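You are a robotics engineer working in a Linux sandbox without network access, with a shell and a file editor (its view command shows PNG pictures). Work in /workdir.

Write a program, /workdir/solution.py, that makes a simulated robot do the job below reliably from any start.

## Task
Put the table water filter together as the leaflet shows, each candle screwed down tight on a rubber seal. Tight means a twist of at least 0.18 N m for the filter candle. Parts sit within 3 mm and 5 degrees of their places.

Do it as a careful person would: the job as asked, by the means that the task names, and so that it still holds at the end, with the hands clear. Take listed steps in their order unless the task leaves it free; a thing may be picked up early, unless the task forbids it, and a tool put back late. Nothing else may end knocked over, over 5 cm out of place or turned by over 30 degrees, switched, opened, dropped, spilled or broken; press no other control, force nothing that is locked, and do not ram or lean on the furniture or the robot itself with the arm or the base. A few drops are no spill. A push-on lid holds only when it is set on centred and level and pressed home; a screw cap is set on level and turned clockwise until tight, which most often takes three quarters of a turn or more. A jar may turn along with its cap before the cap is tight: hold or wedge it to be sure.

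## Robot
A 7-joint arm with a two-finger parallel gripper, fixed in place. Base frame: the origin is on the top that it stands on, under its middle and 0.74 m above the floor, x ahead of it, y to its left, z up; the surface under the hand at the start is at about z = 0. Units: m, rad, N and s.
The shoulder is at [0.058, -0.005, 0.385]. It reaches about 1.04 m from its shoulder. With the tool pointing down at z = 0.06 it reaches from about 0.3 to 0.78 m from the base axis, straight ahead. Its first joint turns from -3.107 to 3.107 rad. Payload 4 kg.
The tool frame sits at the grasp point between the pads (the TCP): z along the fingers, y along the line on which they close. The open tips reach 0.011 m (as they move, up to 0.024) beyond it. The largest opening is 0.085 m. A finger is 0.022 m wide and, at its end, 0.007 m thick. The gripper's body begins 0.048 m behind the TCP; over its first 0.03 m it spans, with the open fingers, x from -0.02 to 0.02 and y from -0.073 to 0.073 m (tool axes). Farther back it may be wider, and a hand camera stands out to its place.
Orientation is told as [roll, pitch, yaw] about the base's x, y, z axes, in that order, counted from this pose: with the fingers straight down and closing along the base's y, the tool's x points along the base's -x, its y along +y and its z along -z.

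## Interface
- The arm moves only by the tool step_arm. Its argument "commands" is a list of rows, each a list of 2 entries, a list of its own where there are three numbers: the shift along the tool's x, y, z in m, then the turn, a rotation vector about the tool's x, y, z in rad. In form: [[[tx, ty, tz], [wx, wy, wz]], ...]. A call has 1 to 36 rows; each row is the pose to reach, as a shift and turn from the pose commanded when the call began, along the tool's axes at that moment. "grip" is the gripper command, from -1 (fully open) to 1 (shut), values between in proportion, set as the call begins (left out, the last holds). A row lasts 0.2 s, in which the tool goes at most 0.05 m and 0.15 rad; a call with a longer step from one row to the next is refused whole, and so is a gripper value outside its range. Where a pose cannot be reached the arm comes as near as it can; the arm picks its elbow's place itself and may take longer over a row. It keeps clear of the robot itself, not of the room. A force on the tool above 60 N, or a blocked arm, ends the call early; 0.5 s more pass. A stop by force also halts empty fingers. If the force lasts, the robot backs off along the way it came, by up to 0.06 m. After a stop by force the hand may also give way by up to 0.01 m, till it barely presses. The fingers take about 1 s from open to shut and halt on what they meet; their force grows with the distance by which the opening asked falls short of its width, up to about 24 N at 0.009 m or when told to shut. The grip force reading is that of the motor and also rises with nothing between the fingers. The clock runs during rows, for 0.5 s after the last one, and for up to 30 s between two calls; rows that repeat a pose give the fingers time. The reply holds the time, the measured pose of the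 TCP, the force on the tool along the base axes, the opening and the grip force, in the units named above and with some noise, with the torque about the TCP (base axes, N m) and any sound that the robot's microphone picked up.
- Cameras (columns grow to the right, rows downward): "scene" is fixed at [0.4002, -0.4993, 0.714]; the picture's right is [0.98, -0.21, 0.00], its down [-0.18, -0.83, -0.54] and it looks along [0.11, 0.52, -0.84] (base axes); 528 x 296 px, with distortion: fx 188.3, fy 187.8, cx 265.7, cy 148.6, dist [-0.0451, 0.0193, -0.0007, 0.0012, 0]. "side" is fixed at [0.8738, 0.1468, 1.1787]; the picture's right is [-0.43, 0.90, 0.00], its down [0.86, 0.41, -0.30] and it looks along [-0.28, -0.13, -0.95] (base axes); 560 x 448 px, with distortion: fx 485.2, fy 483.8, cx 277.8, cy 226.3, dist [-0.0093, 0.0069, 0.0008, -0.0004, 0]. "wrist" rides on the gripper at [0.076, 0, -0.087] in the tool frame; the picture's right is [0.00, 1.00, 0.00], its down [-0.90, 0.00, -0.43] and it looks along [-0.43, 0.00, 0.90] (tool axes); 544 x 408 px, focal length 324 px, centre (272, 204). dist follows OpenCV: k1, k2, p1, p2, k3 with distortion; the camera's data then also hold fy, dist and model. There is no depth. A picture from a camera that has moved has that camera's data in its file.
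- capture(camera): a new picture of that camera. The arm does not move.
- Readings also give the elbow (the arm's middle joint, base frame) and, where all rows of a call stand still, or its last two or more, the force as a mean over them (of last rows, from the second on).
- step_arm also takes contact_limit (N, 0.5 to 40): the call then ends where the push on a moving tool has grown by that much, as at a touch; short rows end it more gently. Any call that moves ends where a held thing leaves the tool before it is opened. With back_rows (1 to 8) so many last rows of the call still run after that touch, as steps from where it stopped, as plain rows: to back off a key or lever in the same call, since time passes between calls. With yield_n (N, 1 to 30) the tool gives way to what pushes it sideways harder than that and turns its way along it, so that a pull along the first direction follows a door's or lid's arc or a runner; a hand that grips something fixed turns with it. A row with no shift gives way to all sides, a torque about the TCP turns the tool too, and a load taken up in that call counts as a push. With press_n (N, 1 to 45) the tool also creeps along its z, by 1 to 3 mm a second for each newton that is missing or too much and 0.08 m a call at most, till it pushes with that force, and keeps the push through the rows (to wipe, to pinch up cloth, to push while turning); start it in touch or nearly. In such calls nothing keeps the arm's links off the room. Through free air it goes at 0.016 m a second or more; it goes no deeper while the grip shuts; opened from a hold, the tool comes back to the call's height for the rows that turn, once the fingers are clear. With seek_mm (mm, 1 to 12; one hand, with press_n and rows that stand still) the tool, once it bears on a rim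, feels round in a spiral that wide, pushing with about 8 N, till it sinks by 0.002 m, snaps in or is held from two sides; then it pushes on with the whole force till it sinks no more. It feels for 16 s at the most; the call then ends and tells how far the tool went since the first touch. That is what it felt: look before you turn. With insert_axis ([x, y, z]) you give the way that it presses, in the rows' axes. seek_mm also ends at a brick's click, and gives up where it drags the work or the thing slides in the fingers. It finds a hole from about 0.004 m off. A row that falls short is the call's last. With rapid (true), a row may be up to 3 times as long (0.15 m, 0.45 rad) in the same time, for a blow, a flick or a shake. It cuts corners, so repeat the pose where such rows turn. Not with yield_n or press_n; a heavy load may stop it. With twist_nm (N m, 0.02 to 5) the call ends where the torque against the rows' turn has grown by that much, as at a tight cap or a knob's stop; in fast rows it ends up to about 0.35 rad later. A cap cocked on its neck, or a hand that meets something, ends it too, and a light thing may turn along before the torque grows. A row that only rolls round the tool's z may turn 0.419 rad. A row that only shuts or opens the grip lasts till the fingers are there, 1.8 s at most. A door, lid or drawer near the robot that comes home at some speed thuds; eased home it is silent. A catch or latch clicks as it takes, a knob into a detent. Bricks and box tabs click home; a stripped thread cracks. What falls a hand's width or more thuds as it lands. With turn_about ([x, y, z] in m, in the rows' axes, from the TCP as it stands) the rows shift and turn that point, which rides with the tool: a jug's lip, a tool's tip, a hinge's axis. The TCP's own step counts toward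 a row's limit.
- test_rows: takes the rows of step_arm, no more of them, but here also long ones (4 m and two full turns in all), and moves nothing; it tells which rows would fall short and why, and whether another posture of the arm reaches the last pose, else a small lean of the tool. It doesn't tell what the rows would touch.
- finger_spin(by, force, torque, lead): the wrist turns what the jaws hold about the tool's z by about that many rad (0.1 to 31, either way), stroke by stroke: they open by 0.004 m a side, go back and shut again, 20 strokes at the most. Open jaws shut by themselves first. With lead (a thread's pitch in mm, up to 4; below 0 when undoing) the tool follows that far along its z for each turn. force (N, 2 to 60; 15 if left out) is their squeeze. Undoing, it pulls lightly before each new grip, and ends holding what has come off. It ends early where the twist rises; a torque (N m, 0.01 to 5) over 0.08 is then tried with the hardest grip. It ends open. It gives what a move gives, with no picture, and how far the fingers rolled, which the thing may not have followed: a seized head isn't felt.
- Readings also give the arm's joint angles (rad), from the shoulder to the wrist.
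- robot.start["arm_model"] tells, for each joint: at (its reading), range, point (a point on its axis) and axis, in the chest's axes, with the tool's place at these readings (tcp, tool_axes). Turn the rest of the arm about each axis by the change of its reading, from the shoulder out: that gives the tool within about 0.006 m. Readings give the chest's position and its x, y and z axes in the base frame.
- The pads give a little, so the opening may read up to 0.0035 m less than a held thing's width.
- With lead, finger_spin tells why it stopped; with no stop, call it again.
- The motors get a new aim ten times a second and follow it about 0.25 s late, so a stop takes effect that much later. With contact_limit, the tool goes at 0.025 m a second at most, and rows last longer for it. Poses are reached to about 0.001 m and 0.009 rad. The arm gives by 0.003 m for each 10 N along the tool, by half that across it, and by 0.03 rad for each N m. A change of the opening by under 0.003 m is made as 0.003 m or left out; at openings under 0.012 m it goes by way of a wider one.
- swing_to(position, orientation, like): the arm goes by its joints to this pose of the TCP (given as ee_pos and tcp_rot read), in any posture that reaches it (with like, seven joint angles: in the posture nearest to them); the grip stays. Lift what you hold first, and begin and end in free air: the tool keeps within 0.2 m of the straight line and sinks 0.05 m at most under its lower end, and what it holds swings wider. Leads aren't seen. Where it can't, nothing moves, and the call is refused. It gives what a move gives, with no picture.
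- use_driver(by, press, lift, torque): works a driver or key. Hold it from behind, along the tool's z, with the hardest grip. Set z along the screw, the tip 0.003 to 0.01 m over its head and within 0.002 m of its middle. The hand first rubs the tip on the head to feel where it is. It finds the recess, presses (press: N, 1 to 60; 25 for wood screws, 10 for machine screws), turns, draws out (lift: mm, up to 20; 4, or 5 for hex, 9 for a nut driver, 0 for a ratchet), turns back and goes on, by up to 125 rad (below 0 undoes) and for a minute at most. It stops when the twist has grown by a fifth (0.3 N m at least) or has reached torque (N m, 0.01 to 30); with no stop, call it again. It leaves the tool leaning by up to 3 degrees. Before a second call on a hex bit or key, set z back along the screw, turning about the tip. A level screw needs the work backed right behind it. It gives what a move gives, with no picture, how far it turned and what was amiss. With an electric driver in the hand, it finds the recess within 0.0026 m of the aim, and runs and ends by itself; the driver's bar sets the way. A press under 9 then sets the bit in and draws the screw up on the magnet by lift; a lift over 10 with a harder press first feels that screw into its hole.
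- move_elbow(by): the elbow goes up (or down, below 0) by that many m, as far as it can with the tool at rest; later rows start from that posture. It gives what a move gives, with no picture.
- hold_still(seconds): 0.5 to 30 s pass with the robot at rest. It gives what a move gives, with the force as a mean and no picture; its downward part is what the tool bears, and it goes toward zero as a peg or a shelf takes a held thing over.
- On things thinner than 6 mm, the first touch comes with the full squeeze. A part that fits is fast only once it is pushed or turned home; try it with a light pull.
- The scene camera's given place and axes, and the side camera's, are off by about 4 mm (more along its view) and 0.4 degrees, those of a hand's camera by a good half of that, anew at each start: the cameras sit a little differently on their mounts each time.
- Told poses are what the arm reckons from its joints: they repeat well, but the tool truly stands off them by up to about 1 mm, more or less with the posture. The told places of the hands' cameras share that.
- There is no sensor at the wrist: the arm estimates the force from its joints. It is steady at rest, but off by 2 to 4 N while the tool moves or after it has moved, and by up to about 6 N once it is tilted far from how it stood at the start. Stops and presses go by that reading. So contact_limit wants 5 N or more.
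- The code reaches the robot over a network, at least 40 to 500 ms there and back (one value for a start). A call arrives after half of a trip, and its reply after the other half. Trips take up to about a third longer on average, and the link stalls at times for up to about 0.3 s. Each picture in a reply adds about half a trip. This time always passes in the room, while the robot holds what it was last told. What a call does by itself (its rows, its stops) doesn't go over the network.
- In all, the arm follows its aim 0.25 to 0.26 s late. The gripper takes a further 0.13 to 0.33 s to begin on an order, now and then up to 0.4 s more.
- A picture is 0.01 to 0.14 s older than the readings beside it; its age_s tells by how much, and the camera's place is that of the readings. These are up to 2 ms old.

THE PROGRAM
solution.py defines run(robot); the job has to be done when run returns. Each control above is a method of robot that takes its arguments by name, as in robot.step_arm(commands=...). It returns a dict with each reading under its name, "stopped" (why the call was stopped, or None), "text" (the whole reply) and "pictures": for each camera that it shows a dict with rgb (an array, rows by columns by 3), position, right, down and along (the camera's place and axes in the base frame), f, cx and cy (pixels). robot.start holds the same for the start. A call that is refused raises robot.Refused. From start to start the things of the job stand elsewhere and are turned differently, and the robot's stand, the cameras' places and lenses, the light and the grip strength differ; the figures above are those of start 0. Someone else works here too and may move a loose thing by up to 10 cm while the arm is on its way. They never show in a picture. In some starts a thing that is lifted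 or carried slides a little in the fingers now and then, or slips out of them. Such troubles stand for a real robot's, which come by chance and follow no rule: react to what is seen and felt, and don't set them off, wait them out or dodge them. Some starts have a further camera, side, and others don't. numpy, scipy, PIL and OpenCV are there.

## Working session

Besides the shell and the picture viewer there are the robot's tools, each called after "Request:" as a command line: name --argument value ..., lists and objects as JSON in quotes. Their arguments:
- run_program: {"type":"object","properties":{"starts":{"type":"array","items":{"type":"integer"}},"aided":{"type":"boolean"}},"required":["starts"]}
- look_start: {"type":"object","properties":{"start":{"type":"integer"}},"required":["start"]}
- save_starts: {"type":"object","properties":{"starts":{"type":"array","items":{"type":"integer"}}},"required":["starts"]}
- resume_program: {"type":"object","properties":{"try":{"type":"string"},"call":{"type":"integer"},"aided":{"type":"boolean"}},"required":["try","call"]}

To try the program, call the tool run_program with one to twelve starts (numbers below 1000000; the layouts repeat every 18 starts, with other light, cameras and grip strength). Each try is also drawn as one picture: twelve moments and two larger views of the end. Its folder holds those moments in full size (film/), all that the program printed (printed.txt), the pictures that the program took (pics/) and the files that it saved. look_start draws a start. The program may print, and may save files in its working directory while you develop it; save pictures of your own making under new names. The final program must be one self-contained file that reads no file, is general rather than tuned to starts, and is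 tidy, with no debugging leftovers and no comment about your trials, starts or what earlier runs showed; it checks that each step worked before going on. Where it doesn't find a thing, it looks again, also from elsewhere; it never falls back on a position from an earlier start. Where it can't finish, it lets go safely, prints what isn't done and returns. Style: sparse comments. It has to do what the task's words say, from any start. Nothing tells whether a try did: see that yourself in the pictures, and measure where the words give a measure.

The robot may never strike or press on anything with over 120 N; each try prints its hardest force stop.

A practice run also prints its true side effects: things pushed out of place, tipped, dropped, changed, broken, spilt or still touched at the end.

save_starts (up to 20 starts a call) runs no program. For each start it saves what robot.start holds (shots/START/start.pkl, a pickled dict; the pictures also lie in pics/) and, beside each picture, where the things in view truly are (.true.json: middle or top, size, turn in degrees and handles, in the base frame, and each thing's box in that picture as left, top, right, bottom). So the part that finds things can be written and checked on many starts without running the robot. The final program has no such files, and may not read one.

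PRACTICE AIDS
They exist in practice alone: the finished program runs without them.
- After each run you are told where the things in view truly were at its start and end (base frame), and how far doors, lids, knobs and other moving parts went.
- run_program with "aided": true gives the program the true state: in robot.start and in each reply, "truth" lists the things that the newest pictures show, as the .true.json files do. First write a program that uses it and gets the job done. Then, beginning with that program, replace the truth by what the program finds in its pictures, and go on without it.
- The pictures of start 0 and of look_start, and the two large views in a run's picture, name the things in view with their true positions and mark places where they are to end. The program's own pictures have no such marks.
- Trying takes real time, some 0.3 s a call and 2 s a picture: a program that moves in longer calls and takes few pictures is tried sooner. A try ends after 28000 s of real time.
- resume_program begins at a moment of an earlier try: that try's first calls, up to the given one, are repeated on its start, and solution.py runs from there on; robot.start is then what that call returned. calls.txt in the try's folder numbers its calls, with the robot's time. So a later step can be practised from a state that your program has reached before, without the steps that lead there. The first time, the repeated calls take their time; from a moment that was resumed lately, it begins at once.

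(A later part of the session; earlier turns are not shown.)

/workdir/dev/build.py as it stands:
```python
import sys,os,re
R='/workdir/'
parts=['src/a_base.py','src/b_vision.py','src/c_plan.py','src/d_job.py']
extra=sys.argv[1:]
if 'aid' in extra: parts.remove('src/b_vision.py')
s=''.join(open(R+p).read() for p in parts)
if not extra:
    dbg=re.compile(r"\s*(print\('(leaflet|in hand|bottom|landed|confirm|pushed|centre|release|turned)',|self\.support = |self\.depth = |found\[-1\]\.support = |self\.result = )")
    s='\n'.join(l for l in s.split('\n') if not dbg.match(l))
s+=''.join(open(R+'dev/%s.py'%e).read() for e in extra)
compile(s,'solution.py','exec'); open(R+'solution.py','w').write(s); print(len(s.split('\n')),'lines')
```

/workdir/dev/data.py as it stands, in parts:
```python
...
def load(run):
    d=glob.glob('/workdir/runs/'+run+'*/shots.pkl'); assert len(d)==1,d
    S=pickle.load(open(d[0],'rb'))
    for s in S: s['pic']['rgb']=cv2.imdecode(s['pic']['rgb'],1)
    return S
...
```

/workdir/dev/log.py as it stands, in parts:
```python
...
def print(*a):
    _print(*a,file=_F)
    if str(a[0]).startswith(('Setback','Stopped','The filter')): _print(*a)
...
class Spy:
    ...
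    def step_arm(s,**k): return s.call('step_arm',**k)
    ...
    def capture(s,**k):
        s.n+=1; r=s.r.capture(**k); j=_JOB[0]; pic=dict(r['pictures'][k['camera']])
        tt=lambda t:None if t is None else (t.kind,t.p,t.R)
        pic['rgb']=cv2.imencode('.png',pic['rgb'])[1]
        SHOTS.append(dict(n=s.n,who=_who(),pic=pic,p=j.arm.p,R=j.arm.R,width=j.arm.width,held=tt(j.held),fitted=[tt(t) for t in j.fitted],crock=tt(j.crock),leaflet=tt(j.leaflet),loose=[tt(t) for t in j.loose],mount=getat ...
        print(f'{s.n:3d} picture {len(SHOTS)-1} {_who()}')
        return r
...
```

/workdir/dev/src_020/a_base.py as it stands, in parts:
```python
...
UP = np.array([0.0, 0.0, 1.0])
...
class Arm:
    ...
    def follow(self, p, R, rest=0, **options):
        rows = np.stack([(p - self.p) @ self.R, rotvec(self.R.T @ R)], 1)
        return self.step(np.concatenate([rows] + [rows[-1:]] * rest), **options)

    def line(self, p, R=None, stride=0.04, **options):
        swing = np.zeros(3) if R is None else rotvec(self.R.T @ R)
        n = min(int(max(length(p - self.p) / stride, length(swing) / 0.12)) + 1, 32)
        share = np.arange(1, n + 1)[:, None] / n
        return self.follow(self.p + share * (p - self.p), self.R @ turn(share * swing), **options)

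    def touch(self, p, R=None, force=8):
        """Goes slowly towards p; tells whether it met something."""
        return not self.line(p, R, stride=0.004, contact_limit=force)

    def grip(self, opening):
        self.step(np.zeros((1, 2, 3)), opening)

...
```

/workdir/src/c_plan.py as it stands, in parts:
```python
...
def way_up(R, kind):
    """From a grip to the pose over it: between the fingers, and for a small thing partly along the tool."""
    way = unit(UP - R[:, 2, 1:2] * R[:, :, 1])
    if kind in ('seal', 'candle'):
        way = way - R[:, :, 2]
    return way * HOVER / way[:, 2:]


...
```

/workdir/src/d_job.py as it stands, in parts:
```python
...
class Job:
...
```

Request:
run_program --starts '[50,51,52,56,58,59,1800,1801,1803,1806,1807,1808]'

```text
start 50: the program ran to its end; ended at 831 s after 387 calls; force stops 0; side effects: none; picture: runs/027_start50/film.png
truly, at the start (base frame, m): rubber seal middle [0.441, 0.073, 0.004], turned -154.0 degrees; rubber seal middle [0.753, -0.093, 0.004], turned 68.0 degrees; rubber seal middle [0.419, -0.058, 0.004], turned -152.0 degrees; filter drum middle [0.26, -0.127, 0.061], turned 21.0 degrees; silt strainer middle [0.623, -0.43, 0.011], turned 146.0 degrees; filter lid middle [0.294, 0.232, 0.017], turned -94.0 degrees; filter candle middle [0.687, -0.263, 0.045], turned 134.0 degrees; filter candle middle [0.849, -0.22, 0.023], turned -21.0 degrees; filter candle middle [0.86, -0.395, 0.023], turned -110.0 degrees
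truly, at the end (base frame, m): rubber seal middle [0.526, -0.152, 0.104], turned 178.0 degrees; rubber seal middle [0.506, -0.23, 0.104], turned 72.0 degrees; rubber seal middle [0.583, -0.21, 0.104], turned -174.0 degrees; filter drum middle [0.538, -0.197, 0.161], turned 94.0 degrees; silt strainer middle [0.537, -0.197, 0.215], turned 135.0 degrees; filter lid middle [0.536, -0.197, 0.235], turned -139.0 degrees; filter candle middle [0.505, -0.23, 0.152], turned 119.0 degrees; filter candle middle [0.582, -0.21, 0.152], turned -23.0 degrees; filter candle middle [0.526, -0.153, 0.152], turned -17.0 degrees; filter crock middle [0.553, -0.182, 0.06], turned 135.0 degrees
The filter is put together.

start 51: the program ran to its end; ended at 911 s after 445 calls; force stops 0; side effects: none; picture: runs/027_start51/film.png
truly, at the start (base frame, m): rubber seal middle [0.42, 0.099, 0.004], turned 94.0 degrees; rubber seal middle [0.336, 0.219, 0.004], turned -159.0 degrees; rubber seal middle [0.458, 0.161, 0.004], turned 151.0 degrees; filter drum middle [0.267, 0.036, 0.061], turned 127.0 degrees; silt strainer middle [0.564, -0.308, 0.011], turned 162.0 degrees; filter lid middle [0.227, 0.345, 0.017], turned 156.0 degrees; filter candle middle [0.863, -0.205, 0.023], turned 49.0 degrees; filter candle middle [0.743, -0.22, 0.023], turned 116.0 degrees; filter candle middle [0.702, 0.008, 0.023], turned -139.0 degrees; filter crock middle [0.482, -0.041, 0.06], turned 135.0 degrees
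truly, at the end (base frame, m): rubber seal middle [0.456, -0.012, 0.104], turned 49.0 degrees; rubber seal middle [0.512, -0.068, 0.104], turned 176.0 degrees; rubber seal middle [0.435, -0.089, 0.104], turned 147.0 degrees; filter drum middle [0.467, -0.055, 0.161], turned 157.0 degrees; silt strainer middle [0.467, -0.055, 0.215], turned 135.0 degrees; filter lid middle [0.467, -0.055, 0.235], turned 80.0 degrees; filter candle middle [0.511, -0.068, 0.152], turned 2.0 degrees; filter candle middle [0.455, -0.012, 0.152], turned 78.0 degrees; filter candle middle [0.434, -0.089, 0.152], turned 124.0 degrees; filter crock middle [0.482, -0.041, 0.06], turned 135.0 degrees
Setback: the candle is not in the hand
Setback: the strainer is not in the hand
Setback: the lid is not in the hand
The filter is put together.

start 52: the program ran to its end; ended at 812 s after 398 calls; force stops 0; side effects: none; picture: runs/027_start52/film.png
truly, at the start (base frame, m): rubber seal middle [0.644, 0.383, 0.004], turned -159.0 degrees; rubber seal middle [0.233, 0.358, 0.004], turned 68.0 degrees; rubber seal middle [0.516, 0.364, 0.004], turned 131.0 degrees; filter drum middle [0.245, 0.096, 0.061], turned 178.0 degrees; silt strainer middle [0.857, 0.18, 0.011], turned 136.0 degrees; filter lid middle [0.076, 0.384, 0.017], turned 25.0 degrees; filter candle middle [0.3, 0.254, 0.023], turned -170.0 degrees; filter candle middle [0.633, 0.206, 0.023], turned 81.0 degrees; filter candle middle [0.615, 0.47, 0.023], turned -132.0 degrees; filter crock middle [0.47, 0.211, 0.06], turned 180.0 degrees
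truly, at the end (base frame, m): rubber seal middle [0.431, 0.214, 0.104], turned 152.0 degrees; rubber seal middle [0.51, 0.214, 0.104], turned 35.0 degrees; rubber seal middle [0.47, 0.145, 0.104], turned 90.0 degrees; filter drum middle [0.469, 0.191, 0.161], turned -137.0 degrees; silt strainer middle [0.47, 0.191, 0.215], turned -180.0 degrees; filter lid middle [0.47, 0.19, 0.235], turned -32.0 degrees; filter candle middle [0.47, 0.145, 0.152], turned 168.0 degrees; filter candle middle [0.51, 0.213, 0.152], turned 39.0 degrees; filter candle middle [0.43, 0.214, 0.152], turned 172.0 degrees; filter crock middle [0.47, 0.212, 0.06], turned 180.0 degrees
The filter is put together.

start 56: the program ran to its end; ended at 793 s after 396 calls; force stops 0; side effects: none; picture: runs/027_start56/film.png
truly, at the start (base frame, m): rubber seal middle [0.506, 0.168, 0.004], turned 90.0 degrees; rubber seal middle [0.439, 0.339, 0.004], turned 119.0 degrees; rubber seal middle [0.378, 0.222, 0.004], turned -177.0 degrees; filter drum middle [0.221, 0.161, 0.061], turned 54.0 degrees; silt strainer middle [0.519, -0.247, 0.011], turned -111.0 degrees; filter lid middle [0.078, 0.373, 0.017], turned 144.0 degrees; filter candle middle [0.716, -0.031, 0.023], turned -58.0 degrees; filter candle middle [0.614, -0.089, 0.023], turned -1.0 degrees; filter candle middle [0.763, -0.192, 0.023], turned -19.0 degrees; filter crock middle [0.411, 0.03, 0.06], turned 135.0 degrees
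truly, at the end (base frame, m): rubber seal middle [0.386, 0.059, 0.104], turned 83.0 degrees; rubber seal middle [0.362, -0.017, 0.104], turned 103.0 degrees; rubber seal middle [0.44, 0.0, 0.104], turned 162.0 degrees; filter drum middle [0.395, 0.014, 0.161], turned 66.0 degrees; silt strainer middle [0.395, 0.014, 0.215], turned -47.0 degrees; filter lid middle [0.396, 0.014, 0.235], turned 54.0 degrees; filter candle middle [0.386, 0.059, 0.152], turned 52.0 degrees; filter candle middle [0.362, -0.017, 0.152], turned 11.0 degrees; filter candle middle [0.439, 0.0, 0.152], turned 21.0 degrees; filter crock middle [0.411, 0.029, 0.06], turned 133.0 degrees
The filter is put together.

start 58: the program ran to its end; ended at 1008 s after 465 calls; force stops 0; side effects: none; picture: runs/027_start58/film.png
truly, at the start (base frame, m): rubber seal middle [0.348, -0.136, 0.004], turned -57.0 degrees; rubber seal middle [0.58, 0.239, 0.004], turned 35.0 degrees; rubber seal middle [0.348, 0.153, 0.004], turned 99.0 degrees; filter drum middle [0.303, 0.006, 0.061], turned 50.0 degrees; silt strainer middle [0.782, -0.337, 0.011], turned -30.0 degrees; filter lid middle [0.279, 0.335, 0.017], turned -113.0 degrees; filter candle middle [0.471, 0.1, 0.023], turned 40.0 degrees; filter candle middle [0.808, -0.098, 0.023], turned -136.0 degrees; filter candle middle [0.661, 0.103, 0.023], turned -170.0 degrees; filter crock middle [0.553, -0.041, 0.06], turned 135.0 degrees
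truly, at the end (base frame, m): rubber seal middle [0.527, -0.012, 0.104], turned -15.0 degrees; rubber seal middle [0.506, -0.088, 0.104], turned 24.0 degrees; rubber seal middle [0.583, -0.068, 0.104], turned 56.0 degrees; filter drum middle [0.537, -0.055, 0.161], turned 99.0 degrees; silt strainer middle [0.537, -0.056, 0.215], turned -46.0 degrees; filter lid middle [0.537, -0.055, 0.235], turned -169.0 degrees; filter candle middle [0.582, -0.068, 0.152], turned -42.0 degrees; filter candle middle [0.526, -0.011, 0.152], turned 158.0 degrees; filter candle middle [0.505, -0.088, 0.152], turned 179.0 degrees; filter crock middle [0.553, -0.041, 0.06], turned 135.0 degrees
Setback: the candle is not in the hand
Setback: the candle is not in the hand
Setback: the strainer is not in the hand
Setback: the lid is not in the hand
The filter is put together.

start 59: the program ran to its end; ended at 940 s after 386 calls; force stops 0; side effects: none; picture: runs/027_start59/film.png
truly, at the start (base frame, m): rubber seal middle [0.377, 0.129, 0.004], turned 161.0 degrees; rubber seal middle [0.465, 0.151, 0.004], turned -166.0 degrees; rubber seal middle [0.567, 0.242, 0.004], turned -144.0 degrees; filter drum middle [0.311, -0.037, 0.061], turned 149.0 degrees; silt strainer middle [0.667, -0.426, 0.011], turned 127.0 degrees; filter lid middle [0.237, 0.236, 0.017], turned 154.0 degrees; filter candle middle [0.711, -0.241, 0.023], turned -41.0 degrees; filter candle middle [0.811, -0.32, 0.023], turned 110.0 degrees; filter candle middle [0.77, -0.138, 0.023], turned -114.0 degrees; filter leaflet middle [0.454, -0.535, 0.133], turned 139.0 degrees; filter crock middle [0.553, -0.112, 0.06], turned 135.0 degrees
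truly, at the end (base frame, m): rubber seal middle [0.582, -0.141, 0.104], turned 137.0 degrees; rubber seal middle [0.527, -0.083, 0.104], turned 155.0 degrees; rubber seal middle [0.505, -0.159, 0.104], turned -157.0 degrees; filter drum middle [0.538, -0.128, 0.161], turned -167.0 degrees; silt strainer middle [0.537, -0.128, 0.215], turned 133.0 degrees; filter lid middle [0.537, -0.128, 0.235], turned 84.0 degrees; filter candle middle [0.504, -0.159, 0.152], turned 138.0 degrees; filter candle middle [0.581, -0.141, 0.152], turned 148.0 degrees; filter candle middle [0.527, -0.083, 0.152], turned -11.0 degrees; filter crock middle [0.553, -0.113, 0.06], turned 134.0 degrees
Setback: the candle did not find its seat
The filter is put together.

start 1800: the program ran to its end; ended at 946 s after 377 calls; force stops 0; side effects: none; picture: runs/027_start1800/film.png
truly, at the start (base frame, m): rubber seal middle [0.715, -0.12, 0.004], turned -175.0 degrees; rubber seal middle [0.465, 0.146, 0.004], turned -98.0 degrees; rubber seal middle [0.422, 0.268, 0.004], turned -129.0 degrees; filter drum middle [0.259, 0.059, 0.061], turned -47.0 degrees; silt strainer middle [0.539, -0.342, 0.011], turned 48.0 degrees; filter lid middle [0.181, 0.394, 0.017], turned -31.0 degrees; filter candle middle [0.413, -0.22, 0.023], turned -37.0 degrees; filter candle middle [0.601, 0.114, 0.023], turned 17.0 degrees; filter candle middle [0.78, -0.282, 0.023], turned -15.0 degrees; filter crock middle [0.482, -0.041, 0.06], turned 135.0 degrees
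truly, at the end (base frame, m): rubber seal middle [0.512, -0.069, 0.104], turned 178.0 degrees; rubber seal middle [0.457, -0.012, 0.104], turned 37.0 degrees; rubber seal middle [0.435, -0.089, 0.104], turned -151.0 degrees; filter drum middle [0.468, -0.056, 0.161], turned -16.0 degrees; silt strainer middle [0.469, -0.056, 0.215], turned 135.0 degrees; filter lid middle [0.468, -0.057, 0.235], turned -105.0 degrees; filter candle middle [0.512, -0.069, 0.152], turned -18.0 degrees; filter candle middle [0.435, -0.089, 0.152], turned 26.0 degrees; filter candle middle [0.456, -0.012, 0.152], turned 10.0 degrees; filter crock middle [0.483, -0.041, 0.06], turned 134.0 degrees
Setback: the seal is not in the hand
The filter is put together.

start 1801: the program ran to its end; ended at 939 s after 474 calls; force stops 0; side effects: none; picture: runs/027_start1801/film.png
truly, at the start (base frame, m): rubber seal middle [0.898, -0.021, 0.004], turned -24.0 degrees; rubber seal middle [0.58, -0.267, 0.004], turned -107.0 degrees; rubber seal middle [0.655, -0.28, 0.004], turned 120.0 degrees; filter drum middle [0.737, -0.044, 0.061], turned -85.0 degrees; silt strainer middle [0.317, -0.036, 0.011], turned 1.0 degrees; filter lid middle [0.947, -0.265, 0.017], turned 14.0 degrees; filter candle middle [0.308, -0.189, 0.023], turned 170.0 degrees; filter candle middle [0.464, 0.066, 0.023], turned 163.0 degrees; filter candle middle [0.169, -0.22, 0.023], turned -60.0 degrees; filter leaflet middle [0.358, 0.242, 0.133], turned 1.0 degrees
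truly, at the end (base frame, m): rubber seal middle [0.492, -0.113, 0.104], turned -43.0 degrees; rubber seal middle [0.531, -0.044, 0.104], turned -78.0 degrees; rubber seal middle [0.571, -0.113, 0.104], turned 129.0 degrees; filter drum middle [0.531, -0.09, 0.161], turned -72.0 degrees; silt strainer middle [0.53, -0.091, 0.215], turned 0.0 degrees; filter lid middle [0.531, -0.09, 0.235], turned 56.0 degrees; filter candle middle [0.571, -0.113, 0.152], turned 134.0 degrees; filter candle middle [0.491, -0.113, 0.152], turned 130.0 degrees; filter candle middle [0.531, -0.044, 0.152], turned 32.0 degrees; filter crock middle [0.531, -0.112, 0.06], turned 0.0 degrees
Setback: the lid is not in the hand
The filter is put together.

start 1803: the program ran to its end; ended at 826 s after 419 calls; force stops 1, the hardest at 60 N; side effects: none; picture: runs/027_start1803/film.png
truly, at the start (base frame, m): rubber seal middle [0.408, 0.27, 0.004], turned 31.0 degrees; rubber seal middle [0.317, -0.102, 0.004], turned -10.0 degrees; rubber seal middle [0.535, 0.19, 0.004], turned -75.0 degrees; filter drum middle [0.3, 0.095, 0.061], turned 138.0 degrees; silt strainer middle [0.53, -0.293, 0.011], turned -140.0 degrees; filter lid middle [0.15, 0.246, 0.017], turned -32.0 degrees; filter candle middle [0.631, -0.149, 0.023], turned 147.0 degrees; filter candle middle [0.695, -0.387, 0.023], turned -57.0 degrees; filter candle middle [0.708, -0.237, 0.023], turned -29.0 degrees; filter crock middle [0.482, -0.041, 0.06], turned 135.0 degrees
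truly, at the end (base frame, m): rubber seal middle [0.458, -0.014, 0.104], turned -14.0 degrees; rubber seal middle [0.508, -0.075, 0.104], turned 43.0 degrees; rubber seal middle [0.43, -0.088, 0.104], turned -87.0 degrees; filter drum middle [0.465, -0.058, 0.161], turned 147.0 degrees; silt strainer middle [0.465, -0.058, 0.215], turned -50.0 degrees; filter lid middle [0.465, -0.058, 0.235], turned -62.0 degrees; filter candle middle [0.429, -0.088, 0.152], turned 118.0 degrees; filter candle middle [0.457, -0.013, 0.152], turned -38.0 degrees; filter candle middle [0.508, -0.075, 0.152], turned -6.0 degrees; filter crock middle [0.481, -0.045, 0.06], turned 129.0 degrees
Setback: stopped in row 2: the force on the tool passed its limit at 60 N (the readings are from after the stop); the commanded pose is now the measured one
Setback: the seal is not in the hand
The filter is put together.

start 1806: the program ran to its end; ended at 1019 s after 426 calls; force stops 0; side effects: none; picture: runs/027_start1806/film.png
truly, at the start (base frame, m): rubber seal middle [0.416, 0.281, 0.004], turned -77.0 degrees; rubber seal middle [0.586, 0.161, 0.004], turned 132.0 degrees; rubber seal middle [0.385, -0.135, 0.004], turned 61.0 degrees; filter drum middle [0.277, 0.022, 0.061], turned 120.0 degrees; silt strainer middle [0.708, -0.279, 0.011], turned -179.0 degrees; filter lid middle [0.303, 0.41, 0.017], turned 169.0 degrees; filter candle middle [0.769, 0.109, 0.023], turned 106.0 degrees; filter candle middle [0.432, -0.209, 0.023], turned -52.0 degrees; filter candle middle [0.911, -0.161, 0.023], turned -137.0 degrees; filter crock middle [0.553, -0.041, 0.06], turned 135.0 degrees
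truly, at the end (base frame, m): rubber seal middle [0.506, -0.089, 0.104], turned -97.0 degrees; rubber seal middle [0.527, -0.011, 0.104], turned 117.0 degrees; rubber seal middle [0.583, -0.069, 0.104], turned 110.0 degrees; filter drum middle [0.539, -0.056, 0.161], turned 164.0 degrees; silt strainer middle [0.539, -0.057, 0.215], turned 135.0 degrees; filter lid middle [0.539, -0.056, 0.235], turned 109.0 degrees; filter candle middle [0.527, -0.012, 0.152], turned 141.0 degrees; filter candle middle [0.583, -0.068, 0.152], turned -38.0 degrees; filter candle middle [0.506, -0.088, 0.152], turned 162.0 degrees; filter crock middle [0.554, -0.041, 0.06], turned 135.0 degrees
The filter is put together.

start 1807: the program ran to its end; ended at 833 s after 444 calls; force stops 0; side effects: none; picture: runs/027_start1807/film.png
truly, at the start (base frame, m): rubber seal middle [0.611, 0.14, 0.004], turned -54.0 degrees; rubber seal middle [0.426, 0.254, 0.004], turned -16.0 degrees; rubber seal middle [0.551, 0.101, 0.004], turned -12.0 degrees; filter drum middle [0.304, 0.115, 0.061], turned 131.0 degrees; silt strainer middle [0.589, -0.295, 0.011], turned 123.0 degrees; filter lid middle [0.173, 0.319, 0.017], turned 125.0 degrees; filter candle middle [0.785, -0.077, 0.023], turned 41.0 degrees; filter candle middle [0.663, -0.124, 0.023], turned 20.0 degrees; filter candle middle [0.773, -0.229, 0.023], turned -20.0 degrees; filter crock middle [0.482, -0.041, 0.06], turned 135.0 degrees
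truly, at the end (base frame, m): rubber seal middle [0.435, -0.089, 0.104], turned -52.0 degrees; rubber seal middle [0.456, -0.012, 0.104], turned -52.0 degrees; rubber seal middle [0.512, -0.069, 0.104], turned -55.0 degrees; filter drum middle [0.468, -0.056, 0.161], turned 147.0 degrees; silt strainer middle [0.467, -0.056, 0.215], turned 135.0 degrees; filter lid middle [0.467, -0.056, 0.235], turned 69.0 degrees; filter candle middle [0.511, -0.068, 0.152], turned 0.0 degrees; filter candle middle [0.455, -0.012, 0.152], turned 3.0 degrees; filter candle middle [0.434, -0.089, 0.152], turned -18.0 degrees; filter crock middle [0.482, -0.041, 0.06], turned 135.0 degrees
The filter is put together.

start 1808: the program ran to its end; ended at 915 s after 428 calls; force stops 0; side effects: none; picture: runs/027_start1808/film.png
truly, at the start (base frame, m): rubber seal middle [0.475, 0.324, 0.004], turned 0.0 degrees; rubber seal middle [0.335, -0.11, 0.004], turned 153.0 degrees; rubber seal middle [0.345, 0.246, 0.004], turned -31.0 degrees; filter drum middle [0.274, 0.093, 0.061], turned -140.0 degrees; silt strainer middle [0.594, -0.303, 0.011], turned -140.0 degrees; filter lid middle [0.227, 0.377, 0.017], turned 6.0 degrees; filter candle middle [0.767, -0.05, 0.023], turned 41.0 degrees; filter candle middle [0.669, -0.159, 0.023], turned -98.0 degrees; filter candle middle [0.808, -0.239, 0.023], turned 114.0 degrees; filter crock middle [0.482, -0.041, 0.06], turned 135.0 degrees
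truly, at the end (base frame, m): rubber seal middle [0.434, -0.089, 0.104], turned -26.0 degrees; rubber seal middle [0.511, -0.069, 0.104], turned -116.0 degrees; rubber seal middle [0.456, -0.012, 0.104], turned -57.0 degrees; filter drum middle [0.467, -0.056, 0.161], turned -110.0 degrees; silt strainer middle [0.467, -0.057, 0.215], turned -45.0 degrees; filter lid middle [0.467, -0.056, 0.235], turned -76.0 degrees; filter candle middle [0.455, -0.012, 0.152], turned -16.0 degrees; filter candle middle [0.434, -0.089, 0.152], turned 128.0 degrees; filter candle middle [0.511, -0.069, 0.152], turned 151.0 degrees; filter crock middle [0.482, -0.041, 0.06], turned 134.0 degrees
Setback: the candle is not in the hand
The filter is put together.
```

```bash
cd /workdir; cat runs/027_start1803/printed.txt | cut -c1-100; sed -n 20,135p runs/027_start1803/calls.txt | awk '{printf "%s:%s:%s ", $1,$2,substr($4,1,2)}'; echo; ls runs/027_start1803/pics/*wrist.png | head -50 | xargs -n1 basename | cut -c1-3 | paste -sd' '
```

```text
Setback: stopped in row 2: the force on the tool passed its limit at 60 N (the readings are from aft
Setback: the seal is not in the hand
The filter is put together.
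20:50.4:sw 21:50.5:ca 22:52.8:st 23:58.2:sw 24:58.3:ca 25:64.3:st 26:64.4:ca 27:67.3:st 28:67.4:ca 29:68.9:st 30:70.8:st 31:70.9:ca 32:73.3:sw 33:73.4:ca 34:76.1:st 35:76.2:ca 36:78.0:st 37:80.3:st 38:82.1:st 39:83.9:st 40:84.0:ca 41:85.7:st 42:87.9:st 43:90.5:st 44:91.4:st 45:93.3:st 46:93.4:ca 47:95.0:st 48:98.0:sw 49:98.0:ca 50:104.0:st 51:104.1:ca 52:107.0:st 53:107.1:ca 54:108.3:st 55:110.1:st 56:110.2:ca 57:113.0:sw 58:113.0:ca 59:115.7:st 60:115.8:ca 61:117.7:st 62:119.8:st 63:121.4:st 64:123.2:st 65:123.2:ca 66:124.9:st 67:127.1:st 68:129.6:st 69:130.4:st 70:132.3:st 71:132.3:ca 72:133.7:st 73:136.2:sw 74:136.3:ca 75:142.6:st 76:142.7:ca 77:145.6:st 78:145.7:ca 79:147.7:st 80:148.6:st 81:150.6:st 82:152.9:sw 83:154.3:st 84:155.3:st 85:157.3:st 86:160.2:sw 87:160.2:ca 88:162.6:st 89:164.8:sw 90:164.8:ca 91:171.2:st 92:171.3:ca 93:174.3:st 94:174.3:ca 95:175.6:st 96:177.4:st 97:177.4:ca 98:180.3:sw 99:180.4:ca 100:183.3:st 101:183.4:ca 102:185.2:st 103:187.2:st 104:188.6:st 105:190.3:st 106:190.4:ca 107:192.5:st 108:194.7:st 109:196.8:st 110:199.1:st 111:199.8:st 112:201.2:st 113:201.3:ca 114:202.8:st 115:206.4:sw 116:206.5:ca 117:212.2:st 118:212.2:ca 119:216.1:st 120:218.0:st 121:219.8:st 122:219.9:ca 123:221.3:sw 124:228.0:sw 125:229.0:sw 126:229.1:ca 127:236.1:st 128:237.8:st 129:239.1:st 130:241.1:st 131:241.2:ca 132:247.3:sw 133:247.4:ca 134:253.6:st 135:253.7:ca 
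000 004 006 009 011 014 016 019 022 024 027 031 034 036 040 042 045 051 059 062 065 067 071 073 075 081 089 092 095 097 108 111 114 116 119 122 124 130 138 141 144 148 153 159 161 163 166 169 171 173
```

```bash
cd /workdir && python3 - <<'E'
import cv2,glob,json,numpy as np
f=sorted(glob.glob('runs/027_start1803/pics/*wrist.png'))
# captures in order: calls 3,5,7,9,11,13,15,17,19,21,24,...
calls=[int(l.split()[0]) for l in open('runs/027_start1803/calls.txt') if 'capture' in l]
m=dict(zip(calls,f[1:]))
ims=[]
for c in (74,76,78,87,90,92):
    im=cv2.imread(m[c]); j=json.load(open(m[c][:-4]+'.json')); print(c,m[c][-13:],np.round(j['position'],3))
    cv2.putText(im,str(c),(5,20),0,0.7,(0,255,255),2); ims.append(im)
cv2.imwrite('/tmp/a.png',cv2.resize(np.vstack([np.hstack(ims[:3]),np.hstack(ims[3:])]),None,fx=0.8,fy=0.8))
E
```

```text
74 092_wrist.png [ 0.335 -0.234  0.223]
76 095_wrist.png [ 0.332 -0.211  0.123]
78 097_wrist.png [ 0.33  -0.205  0.083]
87 108_wrist.png [ 0.579 -0.079  0.47 ]
90 111_wrist.png [ 0.332 -0.229  0.223]
92 114_wrist.png [ 0.332 -0.212  0.124]
```

View /tmp/a.png

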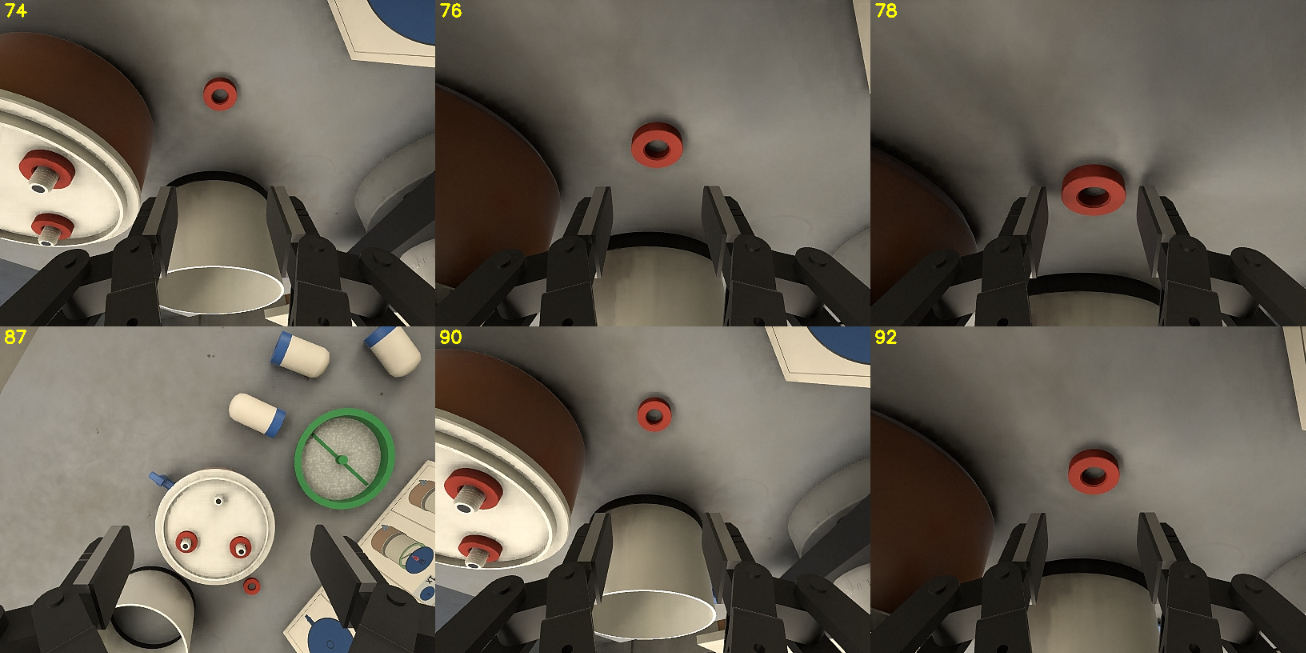

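```bash
cd /workdir && cat > solution.py <<'E'
def run(robot):
    s=robot.start
    print({k:s.get(k) for k in ('time','ee_pos','tcp_rot','wrist_force','torque','width','gripper_force','joint angles','elbow','stopped')})
E
```

```text
(no output)
```

Request:
resume_program --try "027_start1803" --call 77

```text
start 1803: the program ran to its end; ended at 146 s after 0 calls; force stops 0; side effects: none; picture: runs/028_start1803/film.png
truly, at the start (base frame, m): rubber seal middle [0.408, 0.27, 0.004], turned 31.0 degrees; rubber seal middle [0.317, -0.102, 0.004], turned -10.0 degrees; rubber seal middle [0.535, 0.19, 0.004], turned -75.0 degrees; filter drum middle [0.3, 0.095, 0.061], turned 138.0 degrees; silt strainer middle [0.53, -0.293, 0.011], turned -140.0 degrees; filter lid middle [0.15, 0.246, 0.017], turned -32.0 degrees; filter candle middle [0.631, -0.149, 0.023], turned 147.0 degrees; filter candle middle [0.695, -0.387, 0.023], turned -57.0 degrees; filter candle middle [0.708, -0.237, 0.023], turned -29.0 degrees; filter crock middle [0.482, -0.041, 0.06], turned 135.0 degrees
truly, at the end (base frame, m): rubber seal middle [0.456, -0.012, 0.104], turned -8.0 degrees; rubber seal middle [0.317, -0.102, 0.004], turned -10.0 degrees; rubber seal middle [0.435, -0.089, 0.104], turned -82.0 degrees; filter drum middle [0.3, 0.095, 0.061], turned 138.0 degrees; silt strainer middle [0.53, -0.293, 0.011], turned -140.0 degrees; filter lid middle [0.15, 0.246, 0.017], turned -32.0 degrees; filter candle middle [0.631, -0.149, 0.023], turned 147.0 degrees; filter candle middle [0.695, -0.387, 0.023], turned -57.0 degrees; filter candle middle [0.708, -0.237, 0.023], turned -29.0 degrees; filter crock middle [0.482, -0.041,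 0.06], turned 135.0 degrees; filter leaflet middle [0.289, -0.367, 0.133], turned 135.0 degrees
{'time': 145.6, 'ee_pos': [0.3176, -0.1051, 0.0275], 'tcp_rot': [-0.005, -0.345, 1.702], 'wrist_force': [0.9, -0.3, -0.8], 'torque': [0.13, 0.08, -0.06], 'width': 0.0455, 'gripper_force': 0.0, 'joint angles': [-0.763, 0.949, -0.131, 2.194, -0.501, 0.284, -0.267], 'elbow': [0.3031, -0.2399, 0.6308], 'stopped': None}
```

Request:
resume_program --try "027_start1803" --call 79

```text
start 1803: the program ran to its end; ended at 148 s after 0 calls; force stops 0; side effects: wf seal1 is still touched; picture: runs/029_start1803/film.png
truly, at the start (base frame, m): rubber seal middle [0.408, 0.27, 0.004], turned 31.0 degrees; rubber seal middle [0.317, -0.102, 0.004], turned -10.0 degrees; rubber seal middle [0.535, 0.19, 0.004], turned -75.0 degrees; filter drum middle [0.3, 0.095, 0.061], turned 138.0 degrees; silt strainer middle [0.53, -0.293, 0.011], turned -140.0 degrees; filter lid middle [0.15, 0.246, 0.017], turned -32.0 degrees; filter candle middle [0.631, -0.149, 0.023], turned 147.0 degrees; filter candle middle [0.695, -0.387, 0.023], turned -57.0 degrees; filter candle middle [0.708, -0.237, 0.023], turned -29.0 degrees; filter crock middle [0.482, -0.041, 0.06], turned 135.0 degrees
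truly, at the end (base frame, m): rubber seal middle [0.456, -0.012, 0.104], turned -8.0 degrees; rubber seal middle [0.317, -0.102, 0.004], turned -10.0 degrees; rubber seal middle [0.435, -0.089, 0.104], turned -82.0 degrees; filter drum middle [0.3, 0.095, 0.061], turned 138.0 degrees; silt strainer middle [0.53, -0.293, 0.011], turned -140.0 degrees; filter lid middle [0.15, 0.246, 0.017], turned -32.0 degrees; filter candle middle [0.631, -0.149, 0.023], turned 147.0 degrees; filter candle middle [0.695, -0.387, 0.023], turned -57.0 degrees; filter candle middle [0.708, -0.237, 0.023], turned -29.0 degrees; filter crock middle [0.482, -0.041, 0.06], turned 135.0 degrees; filter leaflet middle [0.289, -0.367, 0.133], turned 135.0 degrees
{'time': 147.7, 'ee_pos': [0.3174, -0.105, 0.028], 'tcp_rot': [-0.005, -0.345, 1.702], 'wrist_force': [0.8, -0.2, -0.7], 'torque': [0.08, 0.06, -0.05], 'width': 0.0292, 'gripper_force': 6.2, 'joint angles': [-0.761, 0.948, -0.131, 2.194, -0.501, 0.286, -0.267], 'elbow': [0.303, -0.2388, 0.6311], 'stopped': None}
```

Request:
resume_program --try "027_start1803" --call 80

```text
start 1803: the program ran to its end; ended at 149 s after 0 calls; force stops 1, the hardest at 60 N; side effects: wf seal1 is still touched; picture: runs/030_start1803/film.png
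truly, at the start (base frame, m): rubber seal middle [0.408, 0.27, 0.004], turned 31.0 degrees; rubber seal middle [0.317, -0.102, 0.004], turned -10.0 degrees; rubber seal middle [0.535, 0.19, 0.004], turned -75.0 degrees; filter drum middle [0.3, 0.095, 0.061], turned 138.0 degrees; silt strainer middle [0.53, -0.293, 0.011], turned -140.0 degrees; filter lid middle [0.15, 0.246, 0.017], turned -32.0 degrees; filter candle middle [0.631, -0.149, 0.023], turned 147.0 degrees; filter candle middle [0.695, -0.387, 0.023], turned -57.0 degrees; filter candle middle [0.708, -0.237, 0.023], turned -29.0 degrees; filter crock middle [0.482, -0.041, 0.06], turned 135.0 degrees
truly, at the end (base frame, m): rubber seal middle [0.456, -0.012, 0.104], turned -8.0 degrees; rubber seal middle [0.315, -0.103, 0.004], turned -17.0 degrees; rubber seal middle [0.435, -0.089, 0.104], turned -82.0 degrees; filter drum middle [0.3, 0.095, 0.061], turned 138.0 degrees; silt strainer middle [0.53, -0.293, 0.011], turned -140.0 degrees; filter lid middle [0.15, 0.246, 0.017], turned -32.0 degrees; filter candle middle [0.631, -0.149, 0.023], turned 147.0 degrees; filter candle middle [0.695, -0.387, 0.023], turned -57.0 degrees; filter candle middle [0.708, -0.237, 0.023], turned -29.0 degrees; filter crock middle [0.482, -0.041, 0.06], turned 135.0 degrees; filter leaflet middle [0.289, -0.367, 0.133], turned 135.0 degrees
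{'time': 148.6, 'ee_pos': [0.318, -0.106, 0.0344], 'tcp_rot': [-0.004, -0.347, 1.705], 'wrist_force': [2.3, -1.2, 2.0], 'torque': [0.18, 0.0, -0.12], 'width': 0.0184, 'gripper_force': 0.0, 'joint angles': [-0.752, 0.929, -0.119, 2.192, -0.496, 0.311, -0.274], 'elbow': [0.3021, -0.2339, 0.6378], 'stopped': 'stopped in row 2: the force on the tool passed its limit at 60 N (the readings are from after the stop); the commanded pose is now the measured one'}
```

```bash
cd /workdir && cp dev/final_v2.py solution.py
```

```text
(no output)
```

```bash
cd /workdir && cat > solution.py <<'E'
import numpy as np
from scipy.spatial.transform import Rotation
def run(robot):
    s=robot.start
    R=Rotation.from_euler('xyz',s['tcp_rot']).as_matrix()@np.diag([-1.,1,-1])
    up=R.T@[0,0,1.]
    for i in range(8):
        r=robot.step_arm(commands=[[list(up*0.004),[0,0,0]]])
        print(r['time'],r['ee_pos'],r['wrist_force'],r['width'],r['gripper_force'],(r['stopped'] or '')[:70])
    robot.capture(camera='wrist')
E
```

```text
(no output)
```

Request:
resume_program --try "027_start1803" --call 79

```text
start 1803: the program ran to its end; ended at 155 s after 9 calls; force stops 0; side effects: wf seal1 is still touched; picture: runs/031_start1803/film.png
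truly, at the start (base frame, m): rubber seal middle [0.408, 0.27, 0.004], turned 31.0 degrees; rubber seal middle [0.317, -0.102, 0.004], turned -10.0 degrees; rubber seal middle [0.535, 0.19, 0.004], turned -75.0 degrees; filter drum middle [0.3, 0.095, 0.061], turned 138.0 degrees; silt strainer middle [0.53, -0.293, 0.011], turned -140.0 degrees; filter lid middle [0.15, 0.246, 0.017], turned -32.0 degrees; filter candle middle [0.631, -0.149, 0.023], turned 147.0 degrees; filter candle middle [0.695, -0.387, 0.023], turned -57.0 degrees; filter candle middle [0.708, -0.237, 0.023], turned -29.0 degrees; filter crock middle [0.482, -0.041, 0.06], turned 135.0 degrees
truly, at the end (base frame, m): rubber seal middle [0.456, -0.012, 0.104], turned -8.0 degrees; rubber seal middle [0.317, -0.102, 0.035], turned -9.0 degrees; rubber seal middle [0.435, -0.089, 0.104], turned -82.0 degrees; filter drum middle [0.3, 0.095, 0.061], turned 138.0 degrees; silt strainer middle [0.53, -0.293, 0.011], turned -140.0 degrees; filter lid middle [0.15, 0.246, 0.017], turned -32.0 degrees; filter candle middle [0.631, -0.149, 0.023], turned 147.0 degrees; filter candle middle [0.695, -0.387, 0.023], turned -57.0 degrees; filter candle middle [0.708, -0.237, 0.023], turned -29.0 degrees; filter crock middle [0.482, -0.041, 0.06], turned 135.0 degrees; filter leaflet middle [0.289, -0.367, 0.133], turned 135.0 degrees
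149.0 [0.3174, -0.1051, 0.032] [0.6, -0.7, -1.8] 0.0292 8.8 
149.8 [0.3175, -0.1052, 0.0359] [0.3, -0.1, -2.5] 0.0292 7.9 
150.6 [0.3171, -0.1048, 0.0405] [0.4, -2.3, -4.0] 0.0292 8.4 
151.3 [0.3172, -0.1047, 0.0449] [0.5, -0.6, -2.2] 0.0292 8.6 
152.1 [0.3171, -0.1052, 0.0486] [1.5, -0.3, -1.9] 0.0292 8.6 
152.9 [0.3171, -0.1047, 0.0519] [0.4, -2.2, -2.4] 0.0292 8.2 
153.7 [0.317, -0.1047, 0.0564] [0.5, -1.2, -2.7] 0.0292 7.7 
154.5 [0.3171, -0.1051, 0.0601] [0.3, -0.5, -0.7] 0.0292 8.1
```

```bash
cd /workdir && cp dev/final_v2.py solution.py
```

```text
(no output)
```

```bash
cd /workdir && cat > dev/exp_rise.py <<'E'

def dev_run(robot):
    job=Job(robot); arm=job.arm
    way=way_up(arm.R[None],'seal')[0]
    for k in range(4):
        p=arm.p.copy()
        shares = np.array([0.06, 0.14, 0.3, 0.53, 0.77, 1.0])[:, None]
        points = arm.p + shares * way * np.where(shares < 0.1, UP, 1)
        arm.follow(points, np.tile(arm.R, (len(points), 1, 1)))
        _print(k,arm.p,arm.width,arm.squeeze,arm.stopped[:80])
        if arm.stopped: break
        arm.line(p+0.02*UP); arm.touch(p,force=8); arm.grip(0.046); arm.grip(0.0275)
E
python3 dev/build.py log exp_rise
```

```text
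1471 lines
```

Request:
resume_program --try "027_start1803" --call 79

```text
start 1803: the program ran to its end; ended at 149 s after 1 calls; force stops 1, the hardest at 60 N; side effects: wf seal1 is still touched; picture: runs/032_start1803/film.png
truly, at the start (base frame, m): rubber seal middle [0.408, 0.27, 0.004], turned 31.0 degrees; rubber seal middle [0.317, -0.102, 0.004], turned -10.0 degrees; rubber seal middle [0.535, 0.19, 0.004], turned -75.0 degrees; filter drum middle [0.3, 0.095, 0.061], turned 138.0 degrees; silt strainer middle [0.53, -0.293, 0.011], turned -140.0 degrees; filter lid middle [0.15, 0.246, 0.017], turned -32.0 degrees; filter candle middle [0.631, -0.149, 0.023], turned 147.0 degrees; filter candle middle [0.695, -0.387, 0.023], turned -57.0 degrees; filter candle middle [0.708, -0.237, 0.023], turned -29.0 degrees; filter crock middle [0.482, -0.041, 0.06], turned 135.0 degrees
truly, at the end (base frame, m): rubber seal middle [0.456, -0.012, 0.104], turned -8.0 degrees; rubber seal middle [0.315, -0.103, 0.004], turned -17.0 degrees; rubber seal middle [0.435, -0.089, 0.104], turned -82.0 degrees; filter drum middle [0.3, 0.095, 0.061], turned 138.0 degrees; silt strainer middle [0.53, -0.293, 0.011], turned -140.0 degrees; filter lid middle [0.15, 0.246, 0.017], turned -32.0 degrees; filter candle middle [0.631, -0.149, 0.023], turned 147.0 degrees; filter candle middle [0.695, -0.387, 0.023], turned -57.0 degrees; filter candle middle [0.708, -0.237, 0.023], turned -29.0 degrees; filter crock middle [0.482, -0.041, 0.06], turned 135.0 degrees; filter leaflet middle [0.289, -0.367, 0.133], turned 135.0 degrees
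0 [ 0.318  -0.1061  0.0343] 0.0184 0.0 stopped in row 2: the force on the tool passed its limit at 60 N (the readings a
```

```bash
cd /workdir && cp dev/final_v2.py solution.py; python3 - <<'E'
import itertools
L=[l.split() for l in open('/workdir/runs/027_start59/calls.txt')]
print(' '.join(f"{l[0]}:{l[1]}:{l[3][:2]}" for l in L[96:330]))
E
```

```text
97:204.0:ca 98:205.8:st 99:212.7:sw 100:213.2:ca 101:219.2:st 102:219.6:ca 103:223.9:st 104:226.1:st 105:228.4:st 106:229.0:ca 107:241.5:sw 108:241.9:ca 109:249.4:st 110:251.4:st 111:252.9:st 112:255.1:st 113:255.4:ca 114:259.8:sw 115:260.2:ca 116:267.0:st 117:267.4:ca 118:270.9:st 119:271.3:ca 120:273.7:st 121:275.8:st 122:276.2:ca 123:279.5:sw 124:279.9:ca 125:285.3:st 126:285.7:ca 127:288.1:st 128:290.3:st 129:295.7:st 130:297.2:st 131:297.7:ca 132:299.0:st 133:304.0:st 134:309.0:st 135:311.3:st 136:317.4:st 137:322.7:st 138:324.3:st 139:324.7:ca 140:326.0:st 141:330.9:st 142:335.8:st 143:338.1:st 144:343.3:st 145:348.7:st 146:350.4:st 147:350.8:ca 148:352.1:st 149:357.0:st 150:361.9:st 151:364.1:st 152:369.2:st 153:374.7:st 154:376.0:st 155:377.4:st 156:378.7:st 157:381.2:st 158:382.5:st 159:383.8:st 160:385.1:st 161:385.5:ca 162:386.9:st 163:388.4:st 164:390.7:st 165:391.1:ca 166:396.7:sw 167:397.2:ca 168:403.4:st 169:403.8:ca 170:408.0:st 171:410.4:st 172:412.5:st 173:412.9:ca 174:422.9:sw 175:423.3:ca 176:430.9:st 177:432.9:st 178:434.6:st 179:436.7:st 180:437.2:ca 181:441.8:sw 182:442.3:ca 183:448.9:st 184:449.4:ca 185:452.5:st 186:452.9:ca 187:455.5:st 188:457.9:st 189:458.3:ca 190:461.7:sw 191:462.1:ca 192:467.4:st 193:467.9:ca 194:470.2:st 195:472.3:st 196:478.3:st 197:479.9:st 198:480.3:ca 199:481.5:st 200:486.4:st 201:491.6:st 202:494.0:st 203:499.3:st 204:504.6:st 205:506.4:st 206:506.9:ca 207:508.1:st 208:513.1:st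 209:518.1:st 210:520.3:st 211:526.9:st 212:532.2:st 213:533.7:st 214:534.1:ca 215:535.4:st 216:540.3:st 217:545.5:st 218:547.7:st 219:553.1:st 220:558.6:st 221:560.0:st 222:561.3:st 223:562.9:st 224:564.2:st 225:565.5:st 226:566.9:st 227:567.3:ca 228:568.6:st 229:569.9:st 230:572.1:st 231:572.5:ca 232:576.5:sw 233:576.9:ca 234:582.9:st 235:583.3:ca 236:587.4:st 237:589.6:st 238:592.0:st 239:592.3:ca 240:594.3:sw 241:598.8:sw 242:599.2:ca 243:606.8:st 244:608.7:st 245:610.2:st 246:613.1:st 247:613.4:ca 248:615.2:sw 249:621.8:sw 250:623.5:sw 251:623.9:ca 252:630.0:st 253:630.5:ca 254:634.9:st 255:637.3:st 256:639.5:st 257:640.0:ca 258:642.5:sw 259:648.9:sw 260:650.5:sw 261:651.0:ca 262:658.6:st 263:660.6:st 264:662.2:st 265:664.5:st 266:664.9:ca 267:671.3:sw 268:671.7:ca 269:678.0:st 270:678.5:ca 271:681.9:st 272:682.2:ca 273:684.7:st 274:686.9:st 275:687.4:ca 276:689.9:sw 277:690.2:ca 278:695.6:st 279:696.0:ca 280:698.4:st 281:700.1:st 282:702.2:st 283:703.6:sw 284:704.0:ca 285:709.1:st 286:709.5:ca 287:711.8:st 288:714.0:st 289:719.3:st 290:720.7:st 291:722.2:st 292:722.6:ca 293:724.1:st 294:729.0:st 295:734.0:st 296:736.3:st 297:741.7:st 298:747.0:st 299:748.7:st 300:749.1:ca 301:750.4:st 302:755.4:st 303:760.3:st 304:762.5:st 305:767.9:st 306:773.2:st 307:774.8:st 308:775.2:ca 309:776.6:st 310:781.5:st 311:786.4:st 312:788.6:st 313:793.5:st 314:800.0:st 315:801.4:st 316:802.7:st 317:804.1:st 318:805.7:st 319:807.1:st 320:808.5:st 321:809.8:st 322:810.3:ca 323:811.7:st 324:813.2:st 325:815.2:st 326:815.7:ca 327:817.7:st 328:820.9:sw 329:821.4:ca 330:827.8:st
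```

```bash
cd /workdir && cat > dev/exp_rise.py <<'E'

def dev_run(robot):
    job=Job(robot); arm=job.arm
    way=way_up(arm.R[None],'seal')[0]*1.01
    shares = np.array([0.06, 0.14, 0.3, 0.53, 0.77, 1.0])[:, None]
    points = arm.p + shares * way * np.where(shares < 0.1, UP, 1)
    arm.follow(points, np.tile(arm.R, (len(points), 1, 1)))
    _print(way,arm.p,arm.width,arm.squeeze,arm.stopped[:80])
E
python3 dev/build.py log exp_rise
```

```text
1467 lines
```

Request:
resume_program --try "027_start1803" --call 79

```text
start 1803: the program ran to its end; ended at 149 s after 1 calls; force stops 0; side effects: none; picture: runs/033_start1803/film.png
truly, at the start (base frame, m): rubber seal middle [0.408, 0.27, 0.004], turned 31.0 degrees; rubber seal middle [0.317, -0.102, 0.004], turned -10.0 degrees; rubber seal middle [0.535, 0.19, 0.004], turned -75.0 degrees; filter drum middle [0.3, 0.095, 0.061], turned 138.0 degrees; silt strainer middle [0.53, -0.293, 0.011], turned -140.0 degrees; filter lid middle [0.15, 0.246, 0.017], turned -32.0 degrees; filter candle middle [0.631, -0.149, 0.023], turned 147.0 degrees; filter candle middle [0.695, -0.387, 0.023], turned -57.0 degrees; filter candle middle [0.708, -0.237, 0.023], turned -29.0 degrees; filter crock middle [0.482, -0.041, 0.06], turned 135.0 degrees
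truly, at the end (base frame, m): rubber seal middle [0.456, -0.012, 0.104], turned -8.0 degrees; rubber seal middle [0.316, -0.102, 0.004], turned -15.0 degrees; rubber seal middle [0.435, -0.089, 0.104], turned -82.0 degrees; filter drum middle [0.3, 0.095, 0.061], turned 138.0 degrees; silt strainer middle [0.53, -0.293, 0.011], turned -140.0 degrees; filter lid middle [0.15, 0.246, 0.017], turned -32.0 degrees; filter candle middle [0.631, -0.149, 0.023], turned 147.0 degrees; filter candle middle [0.695, -0.387, 0.023], turned -57.0 degrees; filter candle middle [0.708, -0.237, 0.023], turned -29.0 degrees; filter crock middle [0.482, -0.041, 0.06], turned 135.0 degrees; filter leaflet middle [0.289, -0.367, 0.133], turned 135.0 degrees
[ 0.00252211 -0.0245165   0.1414    ] [ 0.3176 -0.1084  0.0467] 0.0281 0.0 stopped in row 2: the held thing left the tool; the commanded pose is now the me
```

```bash
cd /workdir && cp dev/final_v2.py solution.py; python3 - <<'E'
import cv2,glob,json,numpy as np
f=sorted(glob.glob('/workdir/runs/027_start59/pics/*wrist.png'))
calls=[int(l.split()[0]) for l in open('/workdir/runs/027_start59/calls.txt') if 'capture' in l]
m=dict(zip(calls,f[1:]))
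ims=[]
for c in (277,279,284,286):
    im=cv2.imread(m[c]); j=json.load(open(m[c][:-4]+'.json')); print(c,m[c][-13:],np.round(j['position'],4))
    cv2.putText(im,str(c),(5,20),0,0.7,(0,255,255),2); ims.append(im)
cv2.imwrite('/tmp/a.png',np.vstack([np.hstack(ims[:2]),np.hstack(ims[2:])]))
E
```

```text
277 323_wrist.png [ 0.6581 -0.1421  0.3914]
279 325_wrist.png [ 0.6589 -0.1419  0.3112]
284 331_wrist.png [ 0.6583 -0.1421  0.3902]
286 333_wrist.png [ 0.6631 -0.1428  0.3137]
```

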